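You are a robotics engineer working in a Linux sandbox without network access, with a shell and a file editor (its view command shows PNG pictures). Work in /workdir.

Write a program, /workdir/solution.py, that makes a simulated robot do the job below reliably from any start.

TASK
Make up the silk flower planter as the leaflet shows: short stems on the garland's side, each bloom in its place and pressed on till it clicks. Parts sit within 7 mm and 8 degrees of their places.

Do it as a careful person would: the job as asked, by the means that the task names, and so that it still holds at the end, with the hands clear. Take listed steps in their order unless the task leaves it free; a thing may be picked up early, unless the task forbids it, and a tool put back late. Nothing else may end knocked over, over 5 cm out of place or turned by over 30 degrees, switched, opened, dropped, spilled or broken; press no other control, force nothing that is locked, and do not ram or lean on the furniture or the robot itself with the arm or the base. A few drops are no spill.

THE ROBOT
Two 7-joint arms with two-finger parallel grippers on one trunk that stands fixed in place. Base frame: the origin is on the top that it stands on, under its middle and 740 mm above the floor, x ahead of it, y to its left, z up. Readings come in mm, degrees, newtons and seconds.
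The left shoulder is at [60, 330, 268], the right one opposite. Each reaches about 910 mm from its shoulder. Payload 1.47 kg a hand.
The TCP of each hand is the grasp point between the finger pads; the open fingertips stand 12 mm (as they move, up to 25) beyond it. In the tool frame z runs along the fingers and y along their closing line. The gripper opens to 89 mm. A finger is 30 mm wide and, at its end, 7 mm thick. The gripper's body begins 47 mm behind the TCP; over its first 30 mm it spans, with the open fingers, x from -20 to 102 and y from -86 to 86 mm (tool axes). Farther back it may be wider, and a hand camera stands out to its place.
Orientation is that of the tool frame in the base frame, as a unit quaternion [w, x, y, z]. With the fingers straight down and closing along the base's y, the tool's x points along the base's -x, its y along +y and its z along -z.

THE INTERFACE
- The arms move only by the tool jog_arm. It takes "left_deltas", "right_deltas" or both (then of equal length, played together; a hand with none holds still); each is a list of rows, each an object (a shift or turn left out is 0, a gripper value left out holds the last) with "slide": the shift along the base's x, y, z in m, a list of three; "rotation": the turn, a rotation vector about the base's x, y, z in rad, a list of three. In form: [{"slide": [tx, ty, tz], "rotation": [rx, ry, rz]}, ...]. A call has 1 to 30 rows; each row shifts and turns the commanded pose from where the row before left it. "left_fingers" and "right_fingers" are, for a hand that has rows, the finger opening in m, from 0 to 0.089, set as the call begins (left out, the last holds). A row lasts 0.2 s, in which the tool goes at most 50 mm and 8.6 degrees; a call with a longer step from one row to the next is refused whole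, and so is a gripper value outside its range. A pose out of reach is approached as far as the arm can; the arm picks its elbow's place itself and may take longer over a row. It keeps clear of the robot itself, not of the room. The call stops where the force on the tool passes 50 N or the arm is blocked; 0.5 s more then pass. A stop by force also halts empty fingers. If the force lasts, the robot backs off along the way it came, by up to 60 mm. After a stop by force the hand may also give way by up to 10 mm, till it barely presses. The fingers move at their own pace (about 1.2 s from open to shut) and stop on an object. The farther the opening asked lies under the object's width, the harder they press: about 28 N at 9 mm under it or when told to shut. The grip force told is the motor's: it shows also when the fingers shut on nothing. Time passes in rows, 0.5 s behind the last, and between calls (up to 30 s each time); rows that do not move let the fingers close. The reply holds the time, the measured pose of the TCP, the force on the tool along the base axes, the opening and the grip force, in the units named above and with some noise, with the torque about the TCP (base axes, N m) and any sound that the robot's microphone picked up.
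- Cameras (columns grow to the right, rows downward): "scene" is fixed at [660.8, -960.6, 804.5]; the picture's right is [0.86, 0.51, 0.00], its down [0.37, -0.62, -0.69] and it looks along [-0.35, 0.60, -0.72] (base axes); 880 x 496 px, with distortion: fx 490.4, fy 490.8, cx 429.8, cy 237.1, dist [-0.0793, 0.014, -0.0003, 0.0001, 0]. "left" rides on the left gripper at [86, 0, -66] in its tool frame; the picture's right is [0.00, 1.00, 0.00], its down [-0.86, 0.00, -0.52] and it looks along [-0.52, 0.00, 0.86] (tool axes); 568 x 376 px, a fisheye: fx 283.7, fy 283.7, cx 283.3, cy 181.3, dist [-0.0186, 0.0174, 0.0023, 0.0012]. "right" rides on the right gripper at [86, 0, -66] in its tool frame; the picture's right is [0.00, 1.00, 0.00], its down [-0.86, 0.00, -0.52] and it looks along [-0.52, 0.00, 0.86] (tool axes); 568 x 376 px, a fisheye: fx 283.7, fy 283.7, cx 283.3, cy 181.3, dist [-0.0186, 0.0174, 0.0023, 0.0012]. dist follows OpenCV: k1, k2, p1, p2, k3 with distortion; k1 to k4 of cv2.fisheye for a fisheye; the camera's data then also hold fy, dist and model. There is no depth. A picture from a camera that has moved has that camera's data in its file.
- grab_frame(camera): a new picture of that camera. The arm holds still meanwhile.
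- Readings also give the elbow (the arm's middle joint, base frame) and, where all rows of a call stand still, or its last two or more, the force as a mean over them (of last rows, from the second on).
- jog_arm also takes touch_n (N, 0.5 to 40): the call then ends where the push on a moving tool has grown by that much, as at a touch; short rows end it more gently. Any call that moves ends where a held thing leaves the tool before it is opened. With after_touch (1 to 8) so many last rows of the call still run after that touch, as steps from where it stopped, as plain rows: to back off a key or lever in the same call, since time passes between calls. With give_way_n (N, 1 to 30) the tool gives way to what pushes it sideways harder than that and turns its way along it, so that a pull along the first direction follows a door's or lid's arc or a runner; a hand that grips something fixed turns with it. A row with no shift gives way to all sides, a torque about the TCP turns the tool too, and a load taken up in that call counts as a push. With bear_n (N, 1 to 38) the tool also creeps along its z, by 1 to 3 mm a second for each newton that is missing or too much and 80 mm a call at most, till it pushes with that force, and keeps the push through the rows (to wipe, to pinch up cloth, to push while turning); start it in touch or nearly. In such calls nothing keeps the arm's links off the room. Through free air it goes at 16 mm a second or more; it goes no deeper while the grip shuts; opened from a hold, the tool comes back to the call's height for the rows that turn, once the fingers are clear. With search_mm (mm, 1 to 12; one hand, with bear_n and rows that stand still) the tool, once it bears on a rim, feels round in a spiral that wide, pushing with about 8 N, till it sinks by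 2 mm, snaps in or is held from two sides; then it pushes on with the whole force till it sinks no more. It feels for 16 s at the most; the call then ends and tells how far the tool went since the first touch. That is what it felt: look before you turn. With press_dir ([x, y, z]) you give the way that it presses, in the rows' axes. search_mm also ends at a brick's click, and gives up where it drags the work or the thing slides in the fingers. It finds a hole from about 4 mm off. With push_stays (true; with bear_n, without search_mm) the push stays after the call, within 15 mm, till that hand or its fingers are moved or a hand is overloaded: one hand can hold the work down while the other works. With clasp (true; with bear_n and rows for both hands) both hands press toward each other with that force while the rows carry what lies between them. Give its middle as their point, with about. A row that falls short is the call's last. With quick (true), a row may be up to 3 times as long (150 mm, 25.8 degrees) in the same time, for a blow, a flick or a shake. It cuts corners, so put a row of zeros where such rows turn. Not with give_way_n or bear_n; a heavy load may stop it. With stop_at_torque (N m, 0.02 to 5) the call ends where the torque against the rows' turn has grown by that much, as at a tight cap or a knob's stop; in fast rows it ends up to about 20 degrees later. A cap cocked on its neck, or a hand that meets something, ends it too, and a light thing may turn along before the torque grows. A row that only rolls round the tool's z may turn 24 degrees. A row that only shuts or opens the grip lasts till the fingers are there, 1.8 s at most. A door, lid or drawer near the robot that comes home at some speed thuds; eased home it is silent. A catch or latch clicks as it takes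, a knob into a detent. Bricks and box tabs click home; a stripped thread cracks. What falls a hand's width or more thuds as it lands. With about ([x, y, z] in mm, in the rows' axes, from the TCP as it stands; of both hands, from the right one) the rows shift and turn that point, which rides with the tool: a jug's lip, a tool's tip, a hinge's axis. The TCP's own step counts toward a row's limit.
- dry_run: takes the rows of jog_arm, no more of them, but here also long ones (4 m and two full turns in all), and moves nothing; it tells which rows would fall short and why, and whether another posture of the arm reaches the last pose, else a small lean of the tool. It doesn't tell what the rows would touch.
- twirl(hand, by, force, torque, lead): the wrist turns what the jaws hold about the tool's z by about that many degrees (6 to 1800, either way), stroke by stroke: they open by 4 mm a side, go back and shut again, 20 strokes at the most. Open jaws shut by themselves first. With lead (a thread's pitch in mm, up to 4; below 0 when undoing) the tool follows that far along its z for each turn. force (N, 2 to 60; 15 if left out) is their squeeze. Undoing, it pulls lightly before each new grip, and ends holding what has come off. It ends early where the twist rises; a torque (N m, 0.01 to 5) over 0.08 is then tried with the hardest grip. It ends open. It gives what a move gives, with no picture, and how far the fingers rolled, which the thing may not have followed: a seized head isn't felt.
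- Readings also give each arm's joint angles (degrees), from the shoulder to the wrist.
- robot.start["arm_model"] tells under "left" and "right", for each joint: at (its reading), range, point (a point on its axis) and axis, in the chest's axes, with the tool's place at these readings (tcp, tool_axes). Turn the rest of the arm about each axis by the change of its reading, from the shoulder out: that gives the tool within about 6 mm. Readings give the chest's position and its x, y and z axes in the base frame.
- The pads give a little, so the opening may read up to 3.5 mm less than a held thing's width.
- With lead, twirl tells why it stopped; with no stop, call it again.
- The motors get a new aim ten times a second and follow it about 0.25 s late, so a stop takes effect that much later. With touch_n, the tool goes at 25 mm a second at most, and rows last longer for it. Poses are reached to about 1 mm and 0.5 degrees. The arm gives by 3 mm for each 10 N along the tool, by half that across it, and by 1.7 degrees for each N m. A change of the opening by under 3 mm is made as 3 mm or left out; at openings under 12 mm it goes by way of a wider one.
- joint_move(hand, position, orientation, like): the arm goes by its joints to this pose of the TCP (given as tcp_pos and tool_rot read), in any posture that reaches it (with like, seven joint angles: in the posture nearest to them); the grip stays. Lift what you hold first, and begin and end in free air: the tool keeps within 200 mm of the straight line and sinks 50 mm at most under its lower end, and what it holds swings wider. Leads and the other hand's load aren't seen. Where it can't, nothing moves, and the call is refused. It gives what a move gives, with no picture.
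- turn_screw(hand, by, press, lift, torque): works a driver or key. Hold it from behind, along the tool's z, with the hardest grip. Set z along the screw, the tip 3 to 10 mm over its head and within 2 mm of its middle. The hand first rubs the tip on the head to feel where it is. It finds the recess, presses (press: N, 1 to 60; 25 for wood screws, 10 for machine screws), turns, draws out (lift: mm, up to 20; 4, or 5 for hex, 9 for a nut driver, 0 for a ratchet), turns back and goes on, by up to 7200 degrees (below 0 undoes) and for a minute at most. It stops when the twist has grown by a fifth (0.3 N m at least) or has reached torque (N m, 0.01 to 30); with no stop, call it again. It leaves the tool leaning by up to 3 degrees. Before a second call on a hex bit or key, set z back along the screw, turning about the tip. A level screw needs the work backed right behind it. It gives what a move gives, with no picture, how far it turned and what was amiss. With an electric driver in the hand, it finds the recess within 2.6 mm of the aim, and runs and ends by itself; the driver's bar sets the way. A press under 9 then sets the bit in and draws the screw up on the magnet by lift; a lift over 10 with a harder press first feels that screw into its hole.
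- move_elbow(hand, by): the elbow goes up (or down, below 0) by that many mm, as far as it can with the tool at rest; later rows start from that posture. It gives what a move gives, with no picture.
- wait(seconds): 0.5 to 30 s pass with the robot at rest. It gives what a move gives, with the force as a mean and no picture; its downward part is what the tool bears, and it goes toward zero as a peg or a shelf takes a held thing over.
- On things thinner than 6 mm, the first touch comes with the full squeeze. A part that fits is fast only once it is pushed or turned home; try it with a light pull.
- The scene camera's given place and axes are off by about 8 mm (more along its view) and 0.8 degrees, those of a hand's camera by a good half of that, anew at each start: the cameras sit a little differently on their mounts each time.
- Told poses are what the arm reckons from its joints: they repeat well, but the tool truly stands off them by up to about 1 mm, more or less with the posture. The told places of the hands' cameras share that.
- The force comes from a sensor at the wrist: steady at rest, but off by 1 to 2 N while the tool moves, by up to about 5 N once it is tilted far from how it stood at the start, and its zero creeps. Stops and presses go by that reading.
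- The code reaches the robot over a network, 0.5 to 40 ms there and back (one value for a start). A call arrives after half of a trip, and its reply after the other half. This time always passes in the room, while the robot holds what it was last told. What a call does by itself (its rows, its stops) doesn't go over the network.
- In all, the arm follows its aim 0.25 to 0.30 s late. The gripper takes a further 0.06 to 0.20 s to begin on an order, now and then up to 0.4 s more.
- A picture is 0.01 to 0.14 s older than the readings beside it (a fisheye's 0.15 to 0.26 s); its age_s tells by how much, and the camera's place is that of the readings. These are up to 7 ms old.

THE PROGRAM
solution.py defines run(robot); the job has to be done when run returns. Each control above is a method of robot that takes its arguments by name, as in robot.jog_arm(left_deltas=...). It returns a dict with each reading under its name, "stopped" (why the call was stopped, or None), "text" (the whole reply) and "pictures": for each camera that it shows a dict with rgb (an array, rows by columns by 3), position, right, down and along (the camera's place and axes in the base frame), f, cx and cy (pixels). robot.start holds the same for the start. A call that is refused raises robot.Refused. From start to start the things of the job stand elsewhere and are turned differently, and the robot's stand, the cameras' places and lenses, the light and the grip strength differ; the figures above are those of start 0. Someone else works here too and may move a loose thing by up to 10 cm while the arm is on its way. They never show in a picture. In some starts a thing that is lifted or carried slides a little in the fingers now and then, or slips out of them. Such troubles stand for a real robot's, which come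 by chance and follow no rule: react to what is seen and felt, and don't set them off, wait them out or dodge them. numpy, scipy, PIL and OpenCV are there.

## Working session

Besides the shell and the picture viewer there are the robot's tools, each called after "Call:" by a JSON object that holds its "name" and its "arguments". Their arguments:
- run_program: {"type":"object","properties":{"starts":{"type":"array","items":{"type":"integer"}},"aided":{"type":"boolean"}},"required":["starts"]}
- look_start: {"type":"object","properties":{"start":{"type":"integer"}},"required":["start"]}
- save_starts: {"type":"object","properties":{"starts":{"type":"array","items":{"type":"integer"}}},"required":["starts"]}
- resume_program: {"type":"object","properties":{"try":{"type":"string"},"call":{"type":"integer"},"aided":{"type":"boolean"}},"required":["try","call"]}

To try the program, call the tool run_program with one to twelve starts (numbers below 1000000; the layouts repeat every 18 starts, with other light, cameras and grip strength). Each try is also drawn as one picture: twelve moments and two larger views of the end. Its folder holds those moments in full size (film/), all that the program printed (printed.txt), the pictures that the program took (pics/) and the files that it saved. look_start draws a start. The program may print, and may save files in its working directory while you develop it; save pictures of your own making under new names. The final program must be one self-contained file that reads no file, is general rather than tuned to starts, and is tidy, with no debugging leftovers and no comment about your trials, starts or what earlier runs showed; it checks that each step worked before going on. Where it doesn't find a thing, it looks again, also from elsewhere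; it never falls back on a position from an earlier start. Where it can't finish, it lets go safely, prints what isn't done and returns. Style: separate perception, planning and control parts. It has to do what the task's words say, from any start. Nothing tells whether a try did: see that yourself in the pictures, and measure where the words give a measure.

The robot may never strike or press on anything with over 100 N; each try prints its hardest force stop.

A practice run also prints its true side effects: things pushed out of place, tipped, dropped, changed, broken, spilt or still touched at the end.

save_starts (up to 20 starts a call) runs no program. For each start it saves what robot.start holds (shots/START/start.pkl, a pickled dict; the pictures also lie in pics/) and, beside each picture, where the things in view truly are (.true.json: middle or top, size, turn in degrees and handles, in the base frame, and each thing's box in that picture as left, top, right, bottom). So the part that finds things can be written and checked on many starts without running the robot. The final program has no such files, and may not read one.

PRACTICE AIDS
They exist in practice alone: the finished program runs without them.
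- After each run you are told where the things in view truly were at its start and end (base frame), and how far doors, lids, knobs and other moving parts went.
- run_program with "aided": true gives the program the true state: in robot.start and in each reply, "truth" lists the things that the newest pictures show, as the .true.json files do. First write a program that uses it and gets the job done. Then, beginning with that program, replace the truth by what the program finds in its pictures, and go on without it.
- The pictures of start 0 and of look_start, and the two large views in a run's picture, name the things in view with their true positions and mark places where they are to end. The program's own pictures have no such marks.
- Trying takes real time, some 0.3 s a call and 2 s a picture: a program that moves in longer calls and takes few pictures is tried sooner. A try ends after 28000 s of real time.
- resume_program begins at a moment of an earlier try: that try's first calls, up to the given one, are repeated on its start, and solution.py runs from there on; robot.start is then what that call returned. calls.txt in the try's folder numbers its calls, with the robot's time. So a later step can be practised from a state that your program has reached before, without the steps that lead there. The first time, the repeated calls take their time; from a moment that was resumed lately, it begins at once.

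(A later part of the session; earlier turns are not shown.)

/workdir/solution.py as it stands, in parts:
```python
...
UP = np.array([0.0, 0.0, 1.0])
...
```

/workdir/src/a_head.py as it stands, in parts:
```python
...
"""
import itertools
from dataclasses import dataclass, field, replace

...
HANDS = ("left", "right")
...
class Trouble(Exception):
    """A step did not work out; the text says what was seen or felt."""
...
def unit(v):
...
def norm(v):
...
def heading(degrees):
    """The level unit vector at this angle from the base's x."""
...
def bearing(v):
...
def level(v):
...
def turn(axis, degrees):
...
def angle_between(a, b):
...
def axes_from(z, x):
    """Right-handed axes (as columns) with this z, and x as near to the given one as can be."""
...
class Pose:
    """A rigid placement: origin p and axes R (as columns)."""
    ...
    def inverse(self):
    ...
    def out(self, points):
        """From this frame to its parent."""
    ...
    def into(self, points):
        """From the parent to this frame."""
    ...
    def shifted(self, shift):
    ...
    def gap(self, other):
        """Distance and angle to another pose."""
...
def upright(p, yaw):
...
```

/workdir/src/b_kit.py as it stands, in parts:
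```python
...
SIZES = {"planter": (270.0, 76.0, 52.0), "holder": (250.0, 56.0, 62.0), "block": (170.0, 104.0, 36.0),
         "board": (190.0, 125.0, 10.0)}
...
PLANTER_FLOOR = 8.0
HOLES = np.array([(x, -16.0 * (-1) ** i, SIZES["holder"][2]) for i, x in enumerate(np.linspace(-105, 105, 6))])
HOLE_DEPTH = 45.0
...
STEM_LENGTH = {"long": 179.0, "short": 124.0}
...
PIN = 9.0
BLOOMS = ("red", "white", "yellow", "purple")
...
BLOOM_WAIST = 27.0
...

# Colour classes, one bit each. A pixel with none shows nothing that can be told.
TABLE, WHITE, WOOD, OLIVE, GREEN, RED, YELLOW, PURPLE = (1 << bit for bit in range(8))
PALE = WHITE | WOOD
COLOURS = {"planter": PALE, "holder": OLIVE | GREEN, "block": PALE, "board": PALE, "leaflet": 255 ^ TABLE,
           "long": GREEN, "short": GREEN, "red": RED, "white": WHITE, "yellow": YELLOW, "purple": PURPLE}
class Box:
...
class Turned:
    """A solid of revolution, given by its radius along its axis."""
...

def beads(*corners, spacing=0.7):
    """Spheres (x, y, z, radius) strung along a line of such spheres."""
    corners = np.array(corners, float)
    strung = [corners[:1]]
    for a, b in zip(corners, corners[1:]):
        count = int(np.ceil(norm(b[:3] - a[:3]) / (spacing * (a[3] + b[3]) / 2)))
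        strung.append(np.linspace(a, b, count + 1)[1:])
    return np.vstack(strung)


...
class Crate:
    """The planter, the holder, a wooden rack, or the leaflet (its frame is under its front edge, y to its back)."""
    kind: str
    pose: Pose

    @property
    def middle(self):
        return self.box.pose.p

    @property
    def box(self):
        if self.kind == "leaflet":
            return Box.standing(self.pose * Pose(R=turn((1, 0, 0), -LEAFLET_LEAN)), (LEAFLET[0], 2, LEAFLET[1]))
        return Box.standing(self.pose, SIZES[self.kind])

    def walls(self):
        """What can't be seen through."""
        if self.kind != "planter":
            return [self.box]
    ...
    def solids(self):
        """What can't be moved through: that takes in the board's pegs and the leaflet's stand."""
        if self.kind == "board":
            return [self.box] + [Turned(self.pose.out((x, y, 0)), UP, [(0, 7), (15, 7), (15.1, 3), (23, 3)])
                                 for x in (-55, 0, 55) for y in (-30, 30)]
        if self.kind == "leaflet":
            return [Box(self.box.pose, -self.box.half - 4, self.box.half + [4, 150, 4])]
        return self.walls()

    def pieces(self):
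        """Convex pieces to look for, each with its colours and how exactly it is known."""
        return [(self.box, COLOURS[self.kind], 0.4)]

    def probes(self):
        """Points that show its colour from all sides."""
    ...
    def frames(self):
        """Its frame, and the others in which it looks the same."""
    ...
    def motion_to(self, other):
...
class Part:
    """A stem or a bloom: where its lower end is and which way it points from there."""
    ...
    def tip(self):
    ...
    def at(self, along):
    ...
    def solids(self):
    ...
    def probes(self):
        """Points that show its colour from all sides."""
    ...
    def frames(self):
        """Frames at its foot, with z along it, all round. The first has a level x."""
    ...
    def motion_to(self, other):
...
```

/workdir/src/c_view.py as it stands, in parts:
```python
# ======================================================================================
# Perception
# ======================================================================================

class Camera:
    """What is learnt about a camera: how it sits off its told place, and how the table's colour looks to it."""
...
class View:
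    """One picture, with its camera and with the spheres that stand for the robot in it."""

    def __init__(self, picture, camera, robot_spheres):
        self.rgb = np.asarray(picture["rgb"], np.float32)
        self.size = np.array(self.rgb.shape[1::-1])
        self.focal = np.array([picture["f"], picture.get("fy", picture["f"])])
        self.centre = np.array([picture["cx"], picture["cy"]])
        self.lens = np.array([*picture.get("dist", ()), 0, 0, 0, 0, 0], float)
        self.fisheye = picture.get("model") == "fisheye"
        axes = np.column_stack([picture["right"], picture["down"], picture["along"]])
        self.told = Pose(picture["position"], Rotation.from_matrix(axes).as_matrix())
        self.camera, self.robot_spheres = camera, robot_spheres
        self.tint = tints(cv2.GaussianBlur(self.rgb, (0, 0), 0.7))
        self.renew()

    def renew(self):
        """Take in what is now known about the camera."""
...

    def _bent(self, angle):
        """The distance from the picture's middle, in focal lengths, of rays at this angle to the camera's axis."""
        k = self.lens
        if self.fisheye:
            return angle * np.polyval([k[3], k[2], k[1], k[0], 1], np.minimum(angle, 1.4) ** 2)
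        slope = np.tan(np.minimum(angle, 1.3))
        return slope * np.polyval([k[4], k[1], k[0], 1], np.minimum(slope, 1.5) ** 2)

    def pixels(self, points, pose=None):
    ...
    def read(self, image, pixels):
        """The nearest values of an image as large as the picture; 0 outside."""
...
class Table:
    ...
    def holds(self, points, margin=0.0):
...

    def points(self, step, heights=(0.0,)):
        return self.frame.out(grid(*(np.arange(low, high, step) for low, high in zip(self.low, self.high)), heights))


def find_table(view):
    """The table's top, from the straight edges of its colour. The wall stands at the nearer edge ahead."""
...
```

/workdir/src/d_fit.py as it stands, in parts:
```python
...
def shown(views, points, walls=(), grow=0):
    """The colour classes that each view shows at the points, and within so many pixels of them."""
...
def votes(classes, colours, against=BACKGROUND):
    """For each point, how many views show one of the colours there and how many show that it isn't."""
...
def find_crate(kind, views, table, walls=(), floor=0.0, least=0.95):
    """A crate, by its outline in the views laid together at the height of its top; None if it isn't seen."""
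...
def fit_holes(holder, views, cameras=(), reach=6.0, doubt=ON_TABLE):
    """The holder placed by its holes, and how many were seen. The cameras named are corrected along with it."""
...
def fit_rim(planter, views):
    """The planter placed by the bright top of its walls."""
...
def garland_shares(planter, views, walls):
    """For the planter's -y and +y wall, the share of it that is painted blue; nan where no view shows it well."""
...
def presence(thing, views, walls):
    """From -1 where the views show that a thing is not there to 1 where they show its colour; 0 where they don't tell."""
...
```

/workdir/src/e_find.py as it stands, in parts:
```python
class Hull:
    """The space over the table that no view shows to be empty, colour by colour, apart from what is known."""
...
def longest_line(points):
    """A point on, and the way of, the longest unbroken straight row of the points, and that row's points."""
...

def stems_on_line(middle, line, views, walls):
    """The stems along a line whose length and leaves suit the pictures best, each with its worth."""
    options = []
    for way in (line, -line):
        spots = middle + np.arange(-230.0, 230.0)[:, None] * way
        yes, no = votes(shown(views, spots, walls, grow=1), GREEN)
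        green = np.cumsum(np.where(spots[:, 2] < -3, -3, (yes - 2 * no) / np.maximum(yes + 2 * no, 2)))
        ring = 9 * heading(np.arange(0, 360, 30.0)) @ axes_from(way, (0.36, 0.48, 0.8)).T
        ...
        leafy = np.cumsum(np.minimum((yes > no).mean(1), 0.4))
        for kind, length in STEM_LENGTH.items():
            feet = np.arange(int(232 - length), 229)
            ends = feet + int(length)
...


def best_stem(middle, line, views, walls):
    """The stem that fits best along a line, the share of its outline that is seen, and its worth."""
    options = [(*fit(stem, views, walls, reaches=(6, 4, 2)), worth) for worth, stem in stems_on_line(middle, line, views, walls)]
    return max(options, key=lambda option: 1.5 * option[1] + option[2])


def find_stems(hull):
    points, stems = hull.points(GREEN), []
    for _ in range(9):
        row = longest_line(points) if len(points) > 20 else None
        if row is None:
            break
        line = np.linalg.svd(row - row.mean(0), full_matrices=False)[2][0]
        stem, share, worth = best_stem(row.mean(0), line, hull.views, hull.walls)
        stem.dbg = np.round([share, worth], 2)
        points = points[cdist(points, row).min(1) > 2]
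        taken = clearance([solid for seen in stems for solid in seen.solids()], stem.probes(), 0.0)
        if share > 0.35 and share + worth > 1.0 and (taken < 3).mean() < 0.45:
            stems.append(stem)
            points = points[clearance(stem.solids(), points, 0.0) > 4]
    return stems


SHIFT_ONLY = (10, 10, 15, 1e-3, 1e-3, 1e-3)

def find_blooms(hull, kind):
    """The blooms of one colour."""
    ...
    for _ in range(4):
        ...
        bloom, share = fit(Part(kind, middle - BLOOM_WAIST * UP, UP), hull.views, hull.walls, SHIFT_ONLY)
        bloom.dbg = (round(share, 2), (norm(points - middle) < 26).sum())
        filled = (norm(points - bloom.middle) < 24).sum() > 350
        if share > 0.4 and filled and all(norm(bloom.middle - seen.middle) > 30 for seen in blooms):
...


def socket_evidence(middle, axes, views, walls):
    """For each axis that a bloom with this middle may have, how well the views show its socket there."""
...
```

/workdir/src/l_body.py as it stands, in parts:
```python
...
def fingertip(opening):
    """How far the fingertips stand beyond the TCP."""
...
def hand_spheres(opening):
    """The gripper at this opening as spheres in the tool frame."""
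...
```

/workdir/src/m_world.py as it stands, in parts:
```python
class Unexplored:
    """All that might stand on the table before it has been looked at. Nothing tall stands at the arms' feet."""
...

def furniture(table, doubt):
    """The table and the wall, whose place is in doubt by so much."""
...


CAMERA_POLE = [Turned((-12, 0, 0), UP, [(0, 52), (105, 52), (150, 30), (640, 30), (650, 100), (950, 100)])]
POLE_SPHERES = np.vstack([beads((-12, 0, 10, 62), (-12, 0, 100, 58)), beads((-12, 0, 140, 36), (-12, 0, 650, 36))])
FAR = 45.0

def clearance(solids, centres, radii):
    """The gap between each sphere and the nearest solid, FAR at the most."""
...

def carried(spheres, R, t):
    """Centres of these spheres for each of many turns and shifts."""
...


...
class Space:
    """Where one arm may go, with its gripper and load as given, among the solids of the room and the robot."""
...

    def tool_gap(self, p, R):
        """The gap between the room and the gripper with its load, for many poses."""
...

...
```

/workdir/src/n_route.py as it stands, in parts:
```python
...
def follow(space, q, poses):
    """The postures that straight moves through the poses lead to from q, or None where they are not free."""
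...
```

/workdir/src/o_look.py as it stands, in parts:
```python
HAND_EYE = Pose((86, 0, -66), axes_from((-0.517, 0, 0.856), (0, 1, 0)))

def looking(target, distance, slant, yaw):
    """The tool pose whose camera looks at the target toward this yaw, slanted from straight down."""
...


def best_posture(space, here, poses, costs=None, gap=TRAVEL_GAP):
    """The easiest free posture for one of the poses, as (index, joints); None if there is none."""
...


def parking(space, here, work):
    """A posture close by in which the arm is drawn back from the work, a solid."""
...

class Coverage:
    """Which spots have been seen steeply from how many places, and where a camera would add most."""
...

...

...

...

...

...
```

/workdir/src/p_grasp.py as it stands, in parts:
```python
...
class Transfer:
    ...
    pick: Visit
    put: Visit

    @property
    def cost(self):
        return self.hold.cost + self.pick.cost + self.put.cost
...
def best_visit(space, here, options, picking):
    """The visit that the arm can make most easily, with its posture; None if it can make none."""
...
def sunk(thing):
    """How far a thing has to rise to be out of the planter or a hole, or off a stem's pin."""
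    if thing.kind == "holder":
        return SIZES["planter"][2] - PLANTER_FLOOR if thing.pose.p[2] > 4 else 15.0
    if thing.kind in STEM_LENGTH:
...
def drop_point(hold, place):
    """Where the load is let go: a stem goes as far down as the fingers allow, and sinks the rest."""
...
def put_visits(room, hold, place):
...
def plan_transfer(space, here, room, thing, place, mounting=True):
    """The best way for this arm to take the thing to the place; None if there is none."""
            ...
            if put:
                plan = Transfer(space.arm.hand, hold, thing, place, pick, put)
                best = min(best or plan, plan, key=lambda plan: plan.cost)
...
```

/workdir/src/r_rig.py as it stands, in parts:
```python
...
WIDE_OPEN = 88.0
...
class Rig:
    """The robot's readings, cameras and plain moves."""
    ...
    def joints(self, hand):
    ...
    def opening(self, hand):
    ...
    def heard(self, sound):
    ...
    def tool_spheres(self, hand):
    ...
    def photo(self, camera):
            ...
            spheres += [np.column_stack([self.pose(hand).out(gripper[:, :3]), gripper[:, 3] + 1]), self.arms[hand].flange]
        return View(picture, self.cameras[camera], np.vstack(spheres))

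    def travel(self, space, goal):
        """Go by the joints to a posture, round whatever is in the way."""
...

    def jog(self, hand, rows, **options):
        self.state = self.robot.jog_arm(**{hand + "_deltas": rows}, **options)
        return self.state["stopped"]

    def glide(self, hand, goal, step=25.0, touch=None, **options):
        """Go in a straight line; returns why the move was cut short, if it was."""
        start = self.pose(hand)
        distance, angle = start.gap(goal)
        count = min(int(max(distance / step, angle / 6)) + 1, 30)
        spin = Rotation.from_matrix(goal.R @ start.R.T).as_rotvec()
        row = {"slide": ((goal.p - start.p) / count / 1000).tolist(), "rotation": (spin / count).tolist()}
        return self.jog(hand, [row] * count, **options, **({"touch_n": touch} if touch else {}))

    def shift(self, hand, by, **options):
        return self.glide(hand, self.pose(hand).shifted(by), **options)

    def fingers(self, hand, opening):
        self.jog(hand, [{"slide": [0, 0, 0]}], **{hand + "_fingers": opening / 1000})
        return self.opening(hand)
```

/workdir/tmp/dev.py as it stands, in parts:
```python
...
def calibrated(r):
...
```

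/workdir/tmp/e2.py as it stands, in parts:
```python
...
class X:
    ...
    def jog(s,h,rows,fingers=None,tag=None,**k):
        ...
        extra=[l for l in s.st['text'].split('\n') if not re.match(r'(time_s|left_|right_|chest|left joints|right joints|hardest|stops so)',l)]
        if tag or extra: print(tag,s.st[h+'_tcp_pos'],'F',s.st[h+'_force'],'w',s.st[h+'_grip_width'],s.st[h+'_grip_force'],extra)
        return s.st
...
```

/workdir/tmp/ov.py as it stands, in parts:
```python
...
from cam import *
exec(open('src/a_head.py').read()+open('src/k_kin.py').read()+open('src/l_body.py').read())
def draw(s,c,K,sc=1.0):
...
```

View /workdir/tmp/a.png

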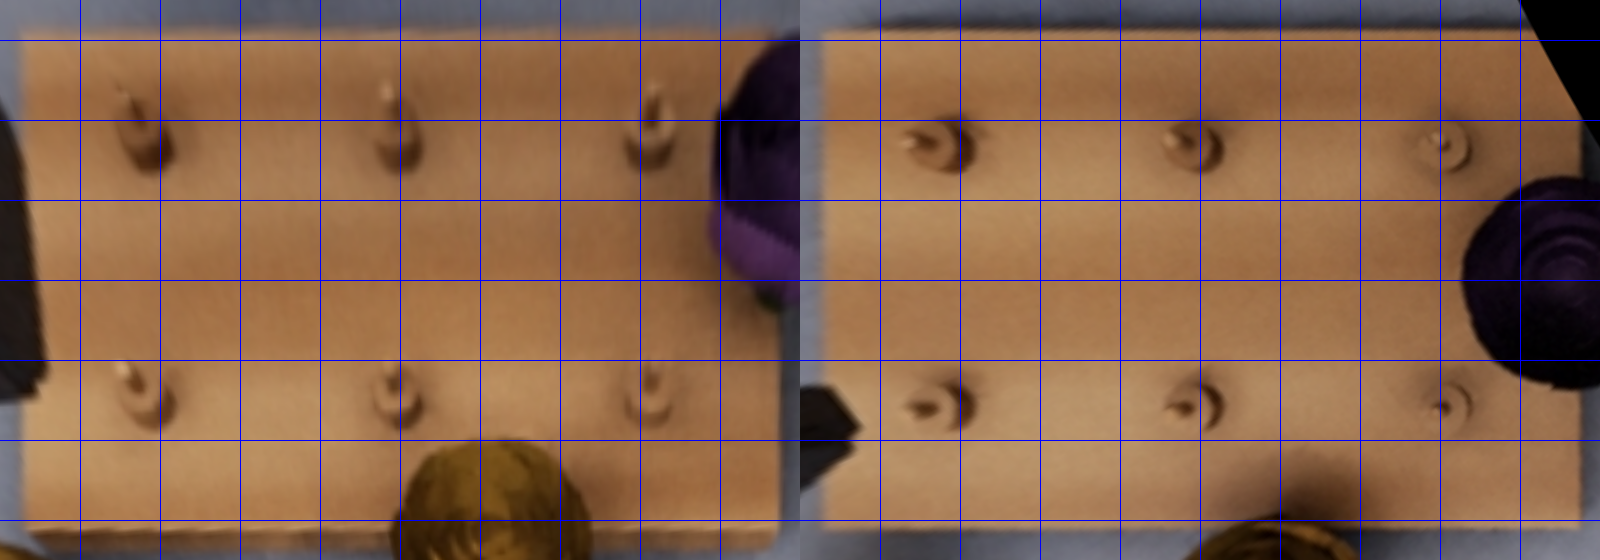

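```bash
cd /workdir && python3 - <<'EOF'
p='src/b_kit.py'; s=open(p).read()
s=s.replace('''[(0, 7), (15, 7), (15.1, 3), (23, 3)])
                                 for x in (-55, 0, 55) for y in (-30, 30)]''','''[(0, 6), (17, 6), (17.1, 2), (25, 2)])
                                 for x in (-62, 0, 62) for y in (-32, 32)]''')
open(p,'w').write(s)
EOF
cat > tmp/t11.py <<'EOF'
exec(open('/workdir/tmp/dev.py').read())
rig,V,T,table,h=calibrated(sys.argv[1]); C=[v for v in V if v.tag in('survey','calib')]
crates=[h]
for k in ('leaflet','planter','block','board'): crates.append(find_crate(k,C,table,[x.box for x in crates]))
H=Hull(C,table,crates,CAMERA_POLE+[Turned(level(a.shoulder),UP,[(0,75),(300,75)]) for a in rig.arms.values()])
bs=best_stem
def best_stem(m,l,v,w):
    r=bs(m,l,v,w); print('   row',m.round(),l.round(2),'->',r[0].kind,r[0].foot.round(),r[0].tip.round(),np.round(r[1:],2)); return r
for k in range(4):
    print(len(find_stems(H)))
EOF
python3 tmp/t11.py 015_start13
```

```text
   row [338.  -6.   8.] [ 0.8  -0.59 -0.05] -> long [407. -56.   3.] [262.  49.  15.] [0.83 1.62]
   row [ 390. -255.    6.] [ 0.71 -0.7  -0.02] -> long [ 462. -329.    9.] [ 336. -202.   19.] [0.23 1.51]
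   row [ 141. -135.   34.] [0.92 0.17 0.35] -> long [  64. -148.    2.] [ 228. -119.   68.] [0.74 1.54]
   row [ 164. -271.    9.] [ 0.25 -0.96 -0.1 ] -> long [ 188. -353.    3.] [ 140. -181.   16.] [0.83 1.58]
   row [ 393. -257.   15.] [ 0.71 -0.7   0.03] -> long [ 458. -325.   11.] [ 332. -198.   20.] [0.17 1.35]
   row [ 384. -249.    2.] [ 0.7  -0.72 -0.01] -> long [ 462. -330.    8.] [ 337. -202.   17.] [0.22 1.57]
   row [ 407. -272.   11.] [ 0.71 -0.7   0.  ] -> long [ 459. -326.   11.] [ 333. -199.   19.] [0.23 1.48]
   row [252.  39.  10.] [-0.52 -0.84  0.15] -> short [285.  90.   2.] [220. -14.  19.] [0.76 1.17]
   row [ 234. -293.   15.] [ 0.87 -0.45  0.23] -> short [ 191. -270.    3.] [ 298. -327.   30.] [0.78 1.05]
5
   row [331.  -2.  11.] [ 0.8  -0.6  -0.01] -> long [407. -56.   3.] [262.  49.  15.] [0.83 1.61]
   row [ 389. -255.   10.] [ 0.71 -0.71  0.  ] -> long [ 459. -327.   11.] [ 334. -199.   18.] [0.19 1.37]
   row [ 388. -253.    4.] [ 0.72 -0.7   0.01] -> long [ 458. -324.   12.] [ 331. -198.   16.] [0.19 1.57]
   row [ 164. -271.   10.] [ 0.28 -0.96 -0.05] -> long [ 187. -353.    3.] [ 140. -181.   16.] [0.84 1.56]
   row [ 151. -133.   37.] [0.92 0.15 0.37] -> long [  64. -148.    2.] [ 228. -119.   68.] [0.73 1.55]
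   row [ 403. -268.   18.] [ 0.71 -0.71  0.02] -> long [ 462. -330.    8.] [ 337. -202.   22.] [0.25 1.31]
   row [ 399. -264.    2.] [ 0.69 -0.72  0.  ] -> long [ 461. -328.    9.] [ 335. -201.   18.] [0.22 1.54]
   row [252.  38.  11.] [-0.52 -0.84  0.16] -> short [285.  90.   2.] [220. -14.  19.] [0.76 1.17]
   row [ 237. -295.   14.] [ 0.86 -0.45  0.24] -> short [ 191. -270.    3.] [ 298. -327.   30.] [0.79 1.04]
5
   row [ 382. -247.    6.] [ 0.71 -0.7   0.05] -> long [ 459. -326.   11.] [ 333. -199.   18.] [0.21 1.59]
   row [332.  -2.   7.] [ 0.8  -0.59 -0.06] -> long [407. -56.   3.] [262.  49.  16.] [0.83 1.62]
   row [ 145. -134.   35.] [0.91 0.16 0.38] -> long [  64. -148.    2.] [ 228. -119.   68.] [0.73 1.54]
   row [ 383. -249.   12.] [ 0.7  -0.71  0.04] -> long [ 459. -326.   11.] [ 332. -199.   17.] [0.21 1.47]
   row [ 164. -271.    9.] [ 0.27 -0.96 -0.07] -> long [ 187. -353.    3.] [ 140. -181.   16.] [0.84 1.58]
   row [ 391. -256.   18.] [ 0.71 -0.7   0.04] -> long [ 452. -319.   16.] [ 326. -192.   17.] [0.18 1.25]
   row [ 410. -275.    2.] [ 0.7  -0.72  0.  ] -> long [ 462. -330.    7.] [ 337. -202.   19.] [0.22 1.57]
   row [250.  33.  11.] [-0.54 -0.83  0.16] -> short [285.  90.   2.] [220. -14.  19.] [0.76 1.15]
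   row [ 237. -294.   15.] [ 0.87 -0.46  0.2 ] -> short [ 191. -270.    3.] [ 298. -327.   30.] [0.79 1.04]
5
   row [328.   1.  10.] [ 0.82 -0.58 -0.03] -> long [407. -56.   3.] [262.  49.  15.] [0.83 1.62]
   row [ 387. -253.    7.] [ 0.7  -0.71 -0.  ] -> long [ 459. -327.    8.] [ 334. -199.   21.] [0.18 1.52]
   row [ 163. -272.    8.] [ 0.27 -0.96 -0.08] -> long [ 187. -353.    3.] [ 140. -181.   16.] [0.84 1.58]
   row [ 138. -136.   33.] [0.92 0.16 0.35] -> long [  64. -148.    2.] [ 228. -119.   68.] [0.73 1.54]
   row [ 391. -255.    2.] [ 0.72 -0.7   0.01] -> long [ 458. -325.    9.] [ 332. -198.   20.] [0.21 1.54]
   row [ 395. -260.   16.] [ 0.7  -0.71  0.05] -> long [ 460. -327.   10.] [ 334. -200.   18.] [0.19 1.37]
   row [ 404. -268.   11.] [ 0.69 -0.72  0.08] -> long [ 460. -328.    7.] [ 336. -200.   23.] [0.21 1.56]
   row [254.  40.   9.] [-0.52 -0.84  0.14] -> short [285.  90.   2.] [220. -14.  19.] [0.76 1.16]
   row [ 234. -293.   15.] [ 0.87 -0.44  0.24] -> short [ 191. -270.    3.] [ 298. -327.   30.] [0.78 1.04]
5
```

```bash
cd /workdir && python3 - <<'EOF'
p='src/e_find.py'; s=open(p).read()
a=s.index('def find_stems'); b=s.index('SHIFT_ONLY =')
s=s[:a]+'''def find_stems(hull):
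    """The stems, the surest first."""
    points, found = hull.points(GREEN), []
    for _ in range(18):
        row = longest_line(points) if len(points) > 20 else None
        if row is None:
            break
        line = np.linalg.svd(row - row.mean(0), full_matrices=False)[2][0]
        stem, share, worth = best_stem(row.mean(0), line, hull.views, hull.walls)
        taken = clearance([solid for _, seen in found for solid in seen.solids()], stem.probes(), 0.0)
        if share > 0.3 and share + worth > 1.0 and (taken < 3).mean() < 0.45:
            found.append((share, stem))
            points = points[clearance(stem.solids(), points, 0.0) > 4]
        points = points[cdist(points, row).min(1) > (2 if share > 0.3 else 6)]
    return [stem for _, stem in sorted(found, key=lambda pair: -pair[0])]


'''+s[b:]
s=s.replace('''        bloom.dbg = (round(share, 2), (norm(points - middle) < 26).sum())
''','')
s+='''def study_bloom(bloom, views, walls, ground):
    """The bloom with its lean, which its socket gives away, and the share of its outline that is seen.

    One whose waist is as high over the ground as when it stands, and whose socket isn't seen aside, stands."""
    bloom, share = fit(bloom, views, walls, SHIFT_ONLY)
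    middle = bloom.middle
    leans = np.array([UP] + [turn(heading(yaw), lean) @ UP for lean in range(12, 100, 12) for yaw in range(0, 360, 12)])
    low = middle[2] - ground < BLOOM_WAIST - 3
    likely = np.exp(-((angle_between(leans, UP) - 52) / 25) ** 2) if low else np.exp(-(angle_between(leans, UP) / 10) ** 2)
    axis = leans[np.argmax(socket_evidence(middle, leans, views, walls) + 0.5 * likely)]
    leaning, leaning_share = fit(Part(bloom.kind, middle - BLOOM_WAIST * axis, axis), views, walls, (5, 5, 5, 8, 8, 8), reaches=(5, 3, 2))
    if leaning.lean > 9:
        return leaning, leaning_share
    return fit(Part(bloom.kind, leaning.middle - BLOOM_WAIST * UP, UP), views, walls, SHIFT_ONLY, reaches=(3, 2))


def study_load(load, view):
    """The load as the hand's own picture shows it, in the tool frame; None if it isn't there."""
    believed = load.placed(view.tool)
    if load.kind == "holder":
        seen, count = fit_holes(believed, [view.bare], reach=15, doubt=(8, 0.5, 3, 0.5, 4, 0.5))
        return seen.placed(view.tool.inverse()) if count >= 2 else None
    along = (np.array([0, 0, fingertip(7) - 8]) - load.foot) @ load.axis
    pivot = view.tool * Pose(load.at(along), axes_from(load.axis, (0, 1, 0)))
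    doubt = (0.5, 1.0, 3.0, 3.0, 1.5, 1e-3) if load.is_stem else (1.0, 1.5, 1.5, 3.0, 5.0, 1e-3)
    seen, share = fit(believed, [view.bare], (), doubt, pivot, reaches=(10, 6, 3, 2))
    return seen.placed(view.tool.inverse()) if share > 0.2 else None


'''
open(p,'w').write(s)

p='src/b_kit.py'; s=open(p).read()
s=s.replace('''        return [(self.box, COLOURS[self.kind], 0.4)]
''','''        if self.seated:
            x, y, z = np.array(SIZES["holder"]) * [0.5, 0.5, 1]
            return [(Box(self.pose, (-x, -y, SIZES["planter"][2] - PLANTER_FLOOR), (x, y, z)), OLIVE, 0.8)]
        return [(self.box, COLOURS[self.kind], 0.4)]
''').replace('''    @property
    def box(self):''','''    @property
    def seated(self):
        return self.kind == "holder" and abs(self.pose.p[2] - PLANTER_FLOOR) < 4

    @property
    def box(self):''')
s=s.replace('''# Colour classes''','''# What the leaflet shows, step by step: the part for each hole. The holder's -y is the garland's side.
STEPS = [{None: "holder"}, {1: "long", 3: "long", 5: "long"}, {0: "short", 2: "short", 4: "short"},
         {1: "red", 3: "white", 5: "red"}, {0: "yellow", 2: "purple", 4: "yellow"}]

# Colour classes''')
open(p,'w').write(s)

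p='src/c_view.py'; s=open(p).read()
s=s.replace('''    """One picture, with its camera and with the spheres that stand for the robot in it."""

    def __init__(self, picture, camera, robot_spheres):
''','''    """One picture, with its camera, the spheres that stand for the robot in it, and the pose of its hand's tool."""

    def __init__(self, picture, camera, robot_spheres, tool=None):
''').replace("self.camera, self.robot_spheres = camera, robot_spheres","self.camera, self.robot_spheres, self.tool = camera, robot_spheres, tool")
s=s.replace('''    def _bent(self, angle):''','''    def without(self, spheres):
        """The same picture with these spheres blanked out as well."""
        view = copy.copy(self)
        view.robot_spheres = np.vstack([self.robot_spheres, spheres])
        view.renew()
        return view

    def _bent(self, angle):''')
open(p,'w').write(s)
p='src/a_head.py'; s=open(p).read()
s=s.replace("import itertools\n","import copy\nimport itertools\nfrom collections import Counter\n"); open(p,'w').write(s)

p='src/k_kin.py'; s=open(p).read()
s='''# ======================================================================================
# Planning
# ======================================================================================

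'''+s; open(p,'w').write(s)

p='src/m_world.py'; s=open(p).read()
a=s.index('def furniture'); b=s.index('FAR = 45.0')
s=s[:a]+'''TABLE_TOP = Box(Pose(), (-2000, -2000, -300), (2000, 2000, 0))
CAMERA_POLE = [Turned((-12, 0, 0), UP, [(0, 52), (105, 52), (150, 30), (640, 30), (650, 100), (950, 100)]),
               Box(Pose(), (-115, -28, 85), (48, 28, 115))]
POLE_SPHERES = np.vstack([beads((-12, 0, 10, 62), (-12, 0, 100, 58)), beads((-12, 0, 140, 36), (-12, 0, 650, 36)),
                          beads((-100, 0, 100, 32), (25, 0, 100, 32))])
'''+s[b:]
a=s.index('FAR = 45.0'); b=s.index('def carried')
clr=s[a:b]; s=s[:a]+"\n\n"+s[b:]
open(p,'w').write(s)
p='src/b_kit.py'; s=open(p).read()
s=s.replace("def beads(",clr+"def beads("); open(p,'w').write(s)
p='src/c_view.py'; s=open(p).read()
s=s.replace('''    def points(self, step, heights=(0.0,)):''','''    def wall(self, doubt=45.0):
        return Box(self.frame, (-2000, self.high[1] - doubt, -300), (2000, 2000, 1500))

    def points(self, step, heights=(0.0,)):''')
open(p,'w').write(s)
EOF
cat > src/f_scene.py <<'EOF'
@dataclass
class Scene:
    """What is known of the things on the table. Mounted parts are kept by (hole, kind), in the holder's frame."""
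    table: Table
    fixtures: list
    crates: dict = field(default_factory=dict)
    loose: list = field(default_factory=list)
    mounted: dict = field(default_factory=dict)
    views: list = field(default_factory=list)
    garland_known: bool = False

    @property
    def holder(self):
        return self.crates["holder"]

    @property
    def seated(self):
        return "holder" in self.crates and self.holder.seated

    def things(self):
        return [*self.crates.values(), *self.loose, *(self.standing(*key) for key in self.mounted)]

    def room(self, without=()):
        """The solids that stand on the table, and the wall."""
        return [self.table.wall()] + [solid for thing in self.things() if thing not in without for solid in thing.solids()]

    def walls(self, without=None):
        return [wall for crate in self.crates.values() if crate is not without for wall in crate.walls()]

    def ground(self, point):
        """The height of the top under a point."""
        boxes = [crate.box for kind, crate in self.crates.items() if kind in ("block", "board", "holder")]
        tops = [box.bounds[1][2] for box in boxes if box.distance(np.array([*point[:2], box.pose.p[2]])) < 0]
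        return max(tops, default=0.0)

    def standing(self, hole, kind):
        return self.mounted[hole, kind].placed(self.holder.pose)

    def place(self, hole, kind):
        """Where a part belongs."""
        if kind == "holder":
            return Crate(kind, self.crates["planter"].pose.shifted(PLANTER_FLOOR * UP))
        if kind in STEM_LENGTH:
            return Part(kind, self.holder.pose.out(HOLES[hole] - HOLE_DEPTH * UP), UP)
        return Part(kind, self.standing(hole, stem_for(hole)).tip - (PIN + 1) * UP, UP)

    def open_steps(self):
        """For each of the leaflet's steps that isn't done, the parts still wanted, by hole."""
        steps = [{hole: kind for hole, kind in step.items() if not ((hole, kind) in self.mounted or kind == "holder" and self.seated)}
                 for step in STEPS]
        return [step for step in steps if step]

    def wanted(self):
        return Counter(kind for step in self.open_steps() for kind in step.values() if kind != "holder")

    def unseen(self):
        """The kinds of things that should be on the table and have not been found."""
        crates = [kind for kind in ("holder", "planter", "leaflet", "block", "board") if kind not in self.crates]
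        return crates + list((self.wanted() - Counter(part.kind for part in self.loose)).elements())

    def add(self, thing):
        if isinstance(thing, Crate):
            self.crates[thing.kind] = thing
        else:
            self.loose.append(thing)

    def remove(self, thing):
        if isinstance(thing, Crate):
            del self.crates[thing.kind]
        else:
            self.loose.remove(thing)

    def mount(self, hole, part):
        self.mounted[hole, part.kind] = part.placed(self.holder.pose.inverse())

    def take_stock(self, views):
        """Find everything afresh in pictures of the whole table."""
        self.views = views
        self._find_crates(views)
        if self.seated:
            for hole, kind in list(self.mounted):
                if presence(self.standing(hole, kind), views, self.walls()) < -0.2:
                    del self.mounted[hole, kind]
        standing = [solid for key in self.mounted for solid in self.standing(*key).solids()] if self.seated else []
        hull = Hull(views, self.table, self.crates.values(), self.fixtures + standing)
        self.loose = []
        for part in find_stems(hull) + [bloom for kind in BLOOMS for bloom in find_blooms(hull, kind)]:
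            if not self._adopt(part) and sum(part.kind == known.kind for known in self.loose) < self.wanted()[part.kind]:
                self.loose.append(part)

    def _find_crates(self, views):
        holder = find_holder(views, self.table, PLANTER_FLOOR if self.seated else 0.0)
        if holder and self.garland_known:
            holder = self.holder.placed(self.holder.motion_to(holder))
        self.crates = {"holder": holder} if holder else {"holder": self.holder} if self.garland_known else {}
        for kind in ("leaflet", "planter", "block", "board"):
            if kind == "planter" and self.seated:
                crate = holder and Crate(kind, upright(level(holder.pose.p), bearing(holder.pose.R[:, 0])))
            else:
                crate = find_crate(kind, views, self.table, [known.box for known in self.crates.values()])
            if crate:
                self.crates[kind] = fit_rim(crate, views) if kind == "planter" else crate

    def _adopt(self, part):
        """Count a stem as mounted if it stands where one of its kind is wanted."""
        holes = [hole for step in self.open_steps() for hole, kind in step.items() if kind == part.kind]
        for hole in holes if part.is_stem and self.garland_known else []:
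            if norm(part.foot - self.place(hole, part.kind).foot) < 5 and part.lean < 5:
                self.mount(hole, part)
                return True
        return False

    def confirm(self, views, near, reach=260.0):
        """Make sure that the things near a point are still where they were seen."""
        for thing in self.things():
            if norm(thing.middle - near) < reach and thing.kind != "leaflet":
                if presence(thing, views, self.walls(thing)) < (0 if isinstance(thing, Crate) else -0.3):
                    raise Trouble(f"{name(thing)} is no longer where it was seen")

    def restudy(self, thing, views):
        """Place a loose thing anew by close pictures."""
        walls = self.walls(thing)
        if thing.kind == "holder":
            seen, count = fit_holes(thing, views, reach=12, doubt=(10, 10, 3, 1, 1, 5))
            sure = count >= 3
        elif thing.is_stem:
            seen, share, _ = best_stem(thing.middle, thing.axis, views, walls, [thing.kind])
            sure = share > 0.3
        else:
            seen, share = study_bloom(thing, views, walls, self.ground(thing.middle))
            sure = share > 0.3
        if not sure:
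            raise Trouble(f"{name(thing)} is not made out from close by")
        self.remove(thing)
        self.add(seen)
        return seen

    def restudy_holder(self, views):
        """Place the seated holder anew by its empty holes."""
        holder, count = fit_holes(self.holder, views, reach=9, doubt=(3, 3, 1, 0.05, 0.05, 1))
        if count < 2:
            raise Trouble("the holder's holes are not where they were seen")
        self.crates["holder"] = holder

    def restudy_stem(self, hole, views):
        """Place a mounted stem anew; it may lean a little in its hole."""
        stem = self.standing(hole, stem_for(hole))
        stem, share = fit(stem, views, self.walls(), (3, 3, 1.5, 1.5, 1.5, 1e-3), Pose(stem.at(HOLE_DEPTH)), reaches=(8, 4, 2))
        if share < 0.25:
            raise Trouble(f"the stem in hole {hole} is not where it was seen")
        self.mount(hole, stem)

    def turn_to_garland(self, views):
        """Set the holder's -y on the garland's side, if the views tell which that is."""
        planter = Crate("planter", self.holder.placed(self.holder.motion_to(self.crates["planter"])).pose)
        front, back = garland_shares(planter, views, self.walls(self.crates["planter"]))
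        self.garland_known = max(np.nan_to_num([front, back])) > 0.05
        if np.nan_to_num(back) > np.nan_to_num(front):
            self.crates["holder"] = Crate("holder", self.holder.frames()[1])


def stem_for(hole):
    return "long" if hole % 2 else "short"


def name(thing):
    return f"the {thing.kind}" + (" stem" if thing.kind in STEM_LENGTH else " bloom" if thing.kind in BLOOMS else "")


def find_holder(views, table, floor):
    """The holder by its outline and then by its holes, which also tell how high it stands."""
    holder = find_crate("holder", views, table, floor=floor, least=0.6)
    if holder is None:
        return None
    placed, count = fit_holes(holder, views, reach=14, doubt=(10, 10, 10, 2, 2, 5))
    if count < 8:
        return holder
    for height in (0.0, PLANTER_FLOOR):
        if abs(placed.pose.p[2] - height) < 4 and angle_between(placed.pose.R[:, 2], UP) < 3:
            return fit_holes(Crate("holder", upright(level(placed.pose.p) + height * UP, bearing(placed.pose.R[:, 0]))), views)[0]
    return placed


EOF
python3 - <<'EOF'
p='/workdir/src/e_find.py'; s=open(p).read()
s=s.replace("def stems_on_line(middle, line, views, walls):","def stems_on_line(middle, line, views, walls, kinds):").replace("        for kind, length in STEM_LENGTH.items():\n","        for kind in kinds:\n            length = STEM_LENGTH[kind]\n")
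s=s.replace("def best_stem(middle, line, views, walls):","def best_stem(middle, line, views, walls, kinds=tuple(STEM_LENGTH)):").replace('''    options = [(*fit(stem, views, walls, reaches=(6, 4, 2)), worth) for worth, stem in stems_on_line(middle, line, views, walls)]
''','''    options = [(*fit(stem, views, walls, reaches=(6, 4, 2)), worth)
               for worth, stem in stems_on_line(middle, line, views, walls, kinds)]
''')
open(p,'w').write(s)
p='/workdir/src/o_look.py'; s=open(p).read()
a=s.index('def looking'); b=s.index('def best_posture')
s=s[:a]+'''def looking(target, distance, slant, yaw, aim=(0.0, 0.0)):
    """The tool pose whose camera looks at the target toward this yaw, slanted from straight down.

    The target then shows so many degrees to the right of the picture's middle, and so many away from the fingers."""
    along = heading(yaw) * np.sin(np.radians(slant)) - UP * np.cos(np.radians(slant))
    sight = Pose(target - distance * along, axes_from(along, heading(yaw + 90)))
    return sight * Pose(R=turn((1, 0, 0), aim[1]) @ turn((0, 1, 0), aim[0])).inverse() * HAND_EYE.inverse()


def viewpoints(target, distance, slant, yaw, side, taken=()):
    """Tool poses for a close picture from one side (-1, 0 or 1) of a yaw, and what each costs.

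    They keep away from the places of cameras already taken."""
    poses, costs = [], []
    for swing, steeper, farther in itertools.product((0, -15, 15, -35, 35, -60, 60, -100, 100, 180), (0, 14, -12, 30), (0, 45, 100)):
        pose = looking(target, distance + farther, slant - steeper, yaw + 32 * side + swing, (-12 * side, 9))
        apart = min((angle_between((pose * HAND_EYE).p - target, eye - target) for eye in taken), default=90)
        if slant - steeper >= 0 and apart > 14:
            poses.append(pose)
            costs.append(0.7 * abs(swing) + abs(steeper) + 0.35 * farther + 4 * max(28 - apart, 0))
    return poses, costs


'''+s[b:]
a=s.index('class Coverage')
s=s[:a]+'''def spots_to_survey(view, table, shoulders):
    """The spots within the arms' reach at which the fixed camera does not show bare table."""
    spots = table.points(35.0).reshape(-1, 3)
    reach = cdist(spots, level(shoulders)).min(1)
    spots = spots[(reach < 800) & (reach > 70) & (spots[:, 0] > -40) & (table.wall().distance(spots) > 70)]
    bare = cv2.erode((view.classes == TABLE).astype(np.uint8), np.ones((21, 21)))
    return spots[view.read(bare, view.pixels(spots)) == 0]


class Coverage:
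    """Which spots have been seen steeply from how many places, and where a camera would add most."""

    def __init__(self, spots):
        self.spots, self.eyes, self.counts, self.wanted = spots, [], np.zeros(len(spots)), 4
        eyes = np.unique(np.round(level(spots) / 130), axis=0) * 130 + 425 * UP
        self.poses = [looking(eye, 0, 18, yaw) for eye in eyes for yaw in range(0, 360, 45)]

    def _seen(self, view, eye):
        return view.read(~view.hidden, view.pixels(self.spots, eye)) & (angle_between(eye.p - self.spots, UP) < 50)

    def add(self, view):
        self.counts += self._seen(view, view.pose)
        self.eyes.append(view.pose.p)

    def next_posture(self, space, here, sample):
        """The posture for the most useful next picture, if one is worth taking; the sample is any picture of that hand."""
        lack = np.maximum(self.wanted - self.counts, 0)
        eyes = [pose * HAND_EYE for pose in self.poses]
        gains = np.array([(cdist([eye.p], self.eyes).min() > 120) * lack[self._seen(sample, eye)].sum() for eye in eyes])
        useful = np.flatnonzero(gains > 18)
        found = len(useful) and best_posture(space, here, [self.poses[k] for k in useful], -200 * gains[useful] / gains.max())
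        return found[1] if found else None


'''
open(p,'w').write(s)

p='/workdir/src/p_grasp.py'; s=open(p).read()
s+='''def covering(part, others):
    """The stems that lie across a part."""
    line = part.at(np.linspace(0, part.length, 40))
    above = []
    for stem in others:
        if stem is not part and stem.is_stem:
            points = stem.at(np.linspace(0, stem.length, 60))
            over = (cdist(level(line), level(points)) < (5 if part.is_stem else 18)) & (points[:, 2] > line[:, 2:] + 2)
            above += [stem] * bool(over.any())
    return above


def resting_places(scene, thing, shoulder):
    """Places on bare table at which a thing could be set down, the handiest for an arm first."""
    spots = scene.table.points(45.0).reshape(-1, 3)
    spots = spots[scene.table.holds(spots, 110) & (np.abs(norm(spots - level(shoulder)) - 440) < 230) & (spots[:, 0] > 100)]
    room, options = scene.room([thing]) + scene.fixtures, []
    for spot in spots[clearance(room, spots + 15 * UP, 0.0) > 40]:
        outward = bearing(spot - shoulder)
        cost = 0.1 * abs(norm(spot - level(shoulder)) - 470) + 0.08 * norm(spot - thing.middle)
        if thing.kind in BLOOMS:
            options.append((cost, Part(thing.kind, spot, UP)))
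        for yaw in range(-180, 180, 45) if thing.kind not in BLOOMS else []:
            if thing.kind == "holder":
                options.append((cost, Crate("holder", upright(spot, outward + yaw))))
            else:
                axis = unit(heading(outward + 180 + yaw) + 18 / (thing.length - 42) * UP)
                options.append((cost + 0.2 * max(abs(yaw) - 60, 0), Part(thing.kind, spot - level(axis) * thing.length / 2 + 3 * UP, axis)))
    places = []
    for _, place in sorted(options, key=lambda option: option[0]):
        spheres = place.spheres()
        if clearance(room, spheres[:, :3], spheres[:, 3]).min() > 28 and all(norm(place.middle - seen.middle) > 40 for seen in places):
            bare, other = votes(shown(scene.views, level(spheres[:, :3]), scene.walls()), TABLE, PALE)
            if (bare > other).mean() > 0.9:
                places.append(place)
                if len(places) == 8:
                    break
    return places


class Planner:
    """Chooses the arm, the thing and the way. The stations map each hand, the likelier first, to its space and joints."""
    EASY, HARD = 85.0, 150.0

    def __init__(self, scene, stations):
        self.scene, self.stations = scene, stations

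    def transfer(self, hand, thing, place, mounting, without=()):
        room = self.scene.room([thing, *without])
        space, here = self.stations[hand]
        if norm(thing.middle - space.arm.shoulder) > 950 or norm(place.middle - space.arm.shoulder) > 950:
            return None
        return plan_transfer(space.among(room + [TABLE_TOP]), here, room, thing, place, mounting)

    def direct(self, things, place, without=()):
        """The best way to bring one of the things to the place. A change of arms counts against it."""
        best, least = None, np.inf
        for number, hand in enumerate(self.stations):
            for thing in things if least > self.EASY + 40 * number else []:
                plan = self.transfer(hand, thing, place, True, without)
                if plan and plan.cost + 35 * number < least:
                    best, least = plan, plan.cost + 35 * number
                if least < self.EASY:
                    break
        return best

    def aside(self, thing, place=None):
        """A way to set a thing down where it is free, and from where it can be brought to the place, if one is given."""
        shoulders = [space.arm.shoulder for space, _ in self.stations.values()]
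        shoulder = min(shoulders, key=lambda p: norm(p - (place or thing).middle))
        for spot in resting_places(self.scene, thing, shoulder):
            plans = [plan for hand in self.stations if (plan := self.transfer(hand, thing, spot, False))]
            onward = plans and place and self.direct([spot], place, [thing])
            if plans and (not place or onward and onward.cost < self.HARD):
                return min(plans, key=lambda plan: plan.cost)
        return None

    def next_move(self, kind, place):
        """A transfer to the place or else one that prepares it: of a part to a handier spot, or out of the way."""
        things = [thing for thing in self.scene.things() if thing.kind == kind and (thing in self.scene.loose or kind == "holder")]
        free = [thing for thing in things if kind == "holder" or not covering(thing, self.scene.loose)]
        plan = self.direct(free, place)
        if plan and plan.cost < self.HARD:
            return plan
        for thing in free:
            detour = self.aside(thing, place)
            if detour and (not plan or detour.pick.cost < plan.pick.cost - 15):
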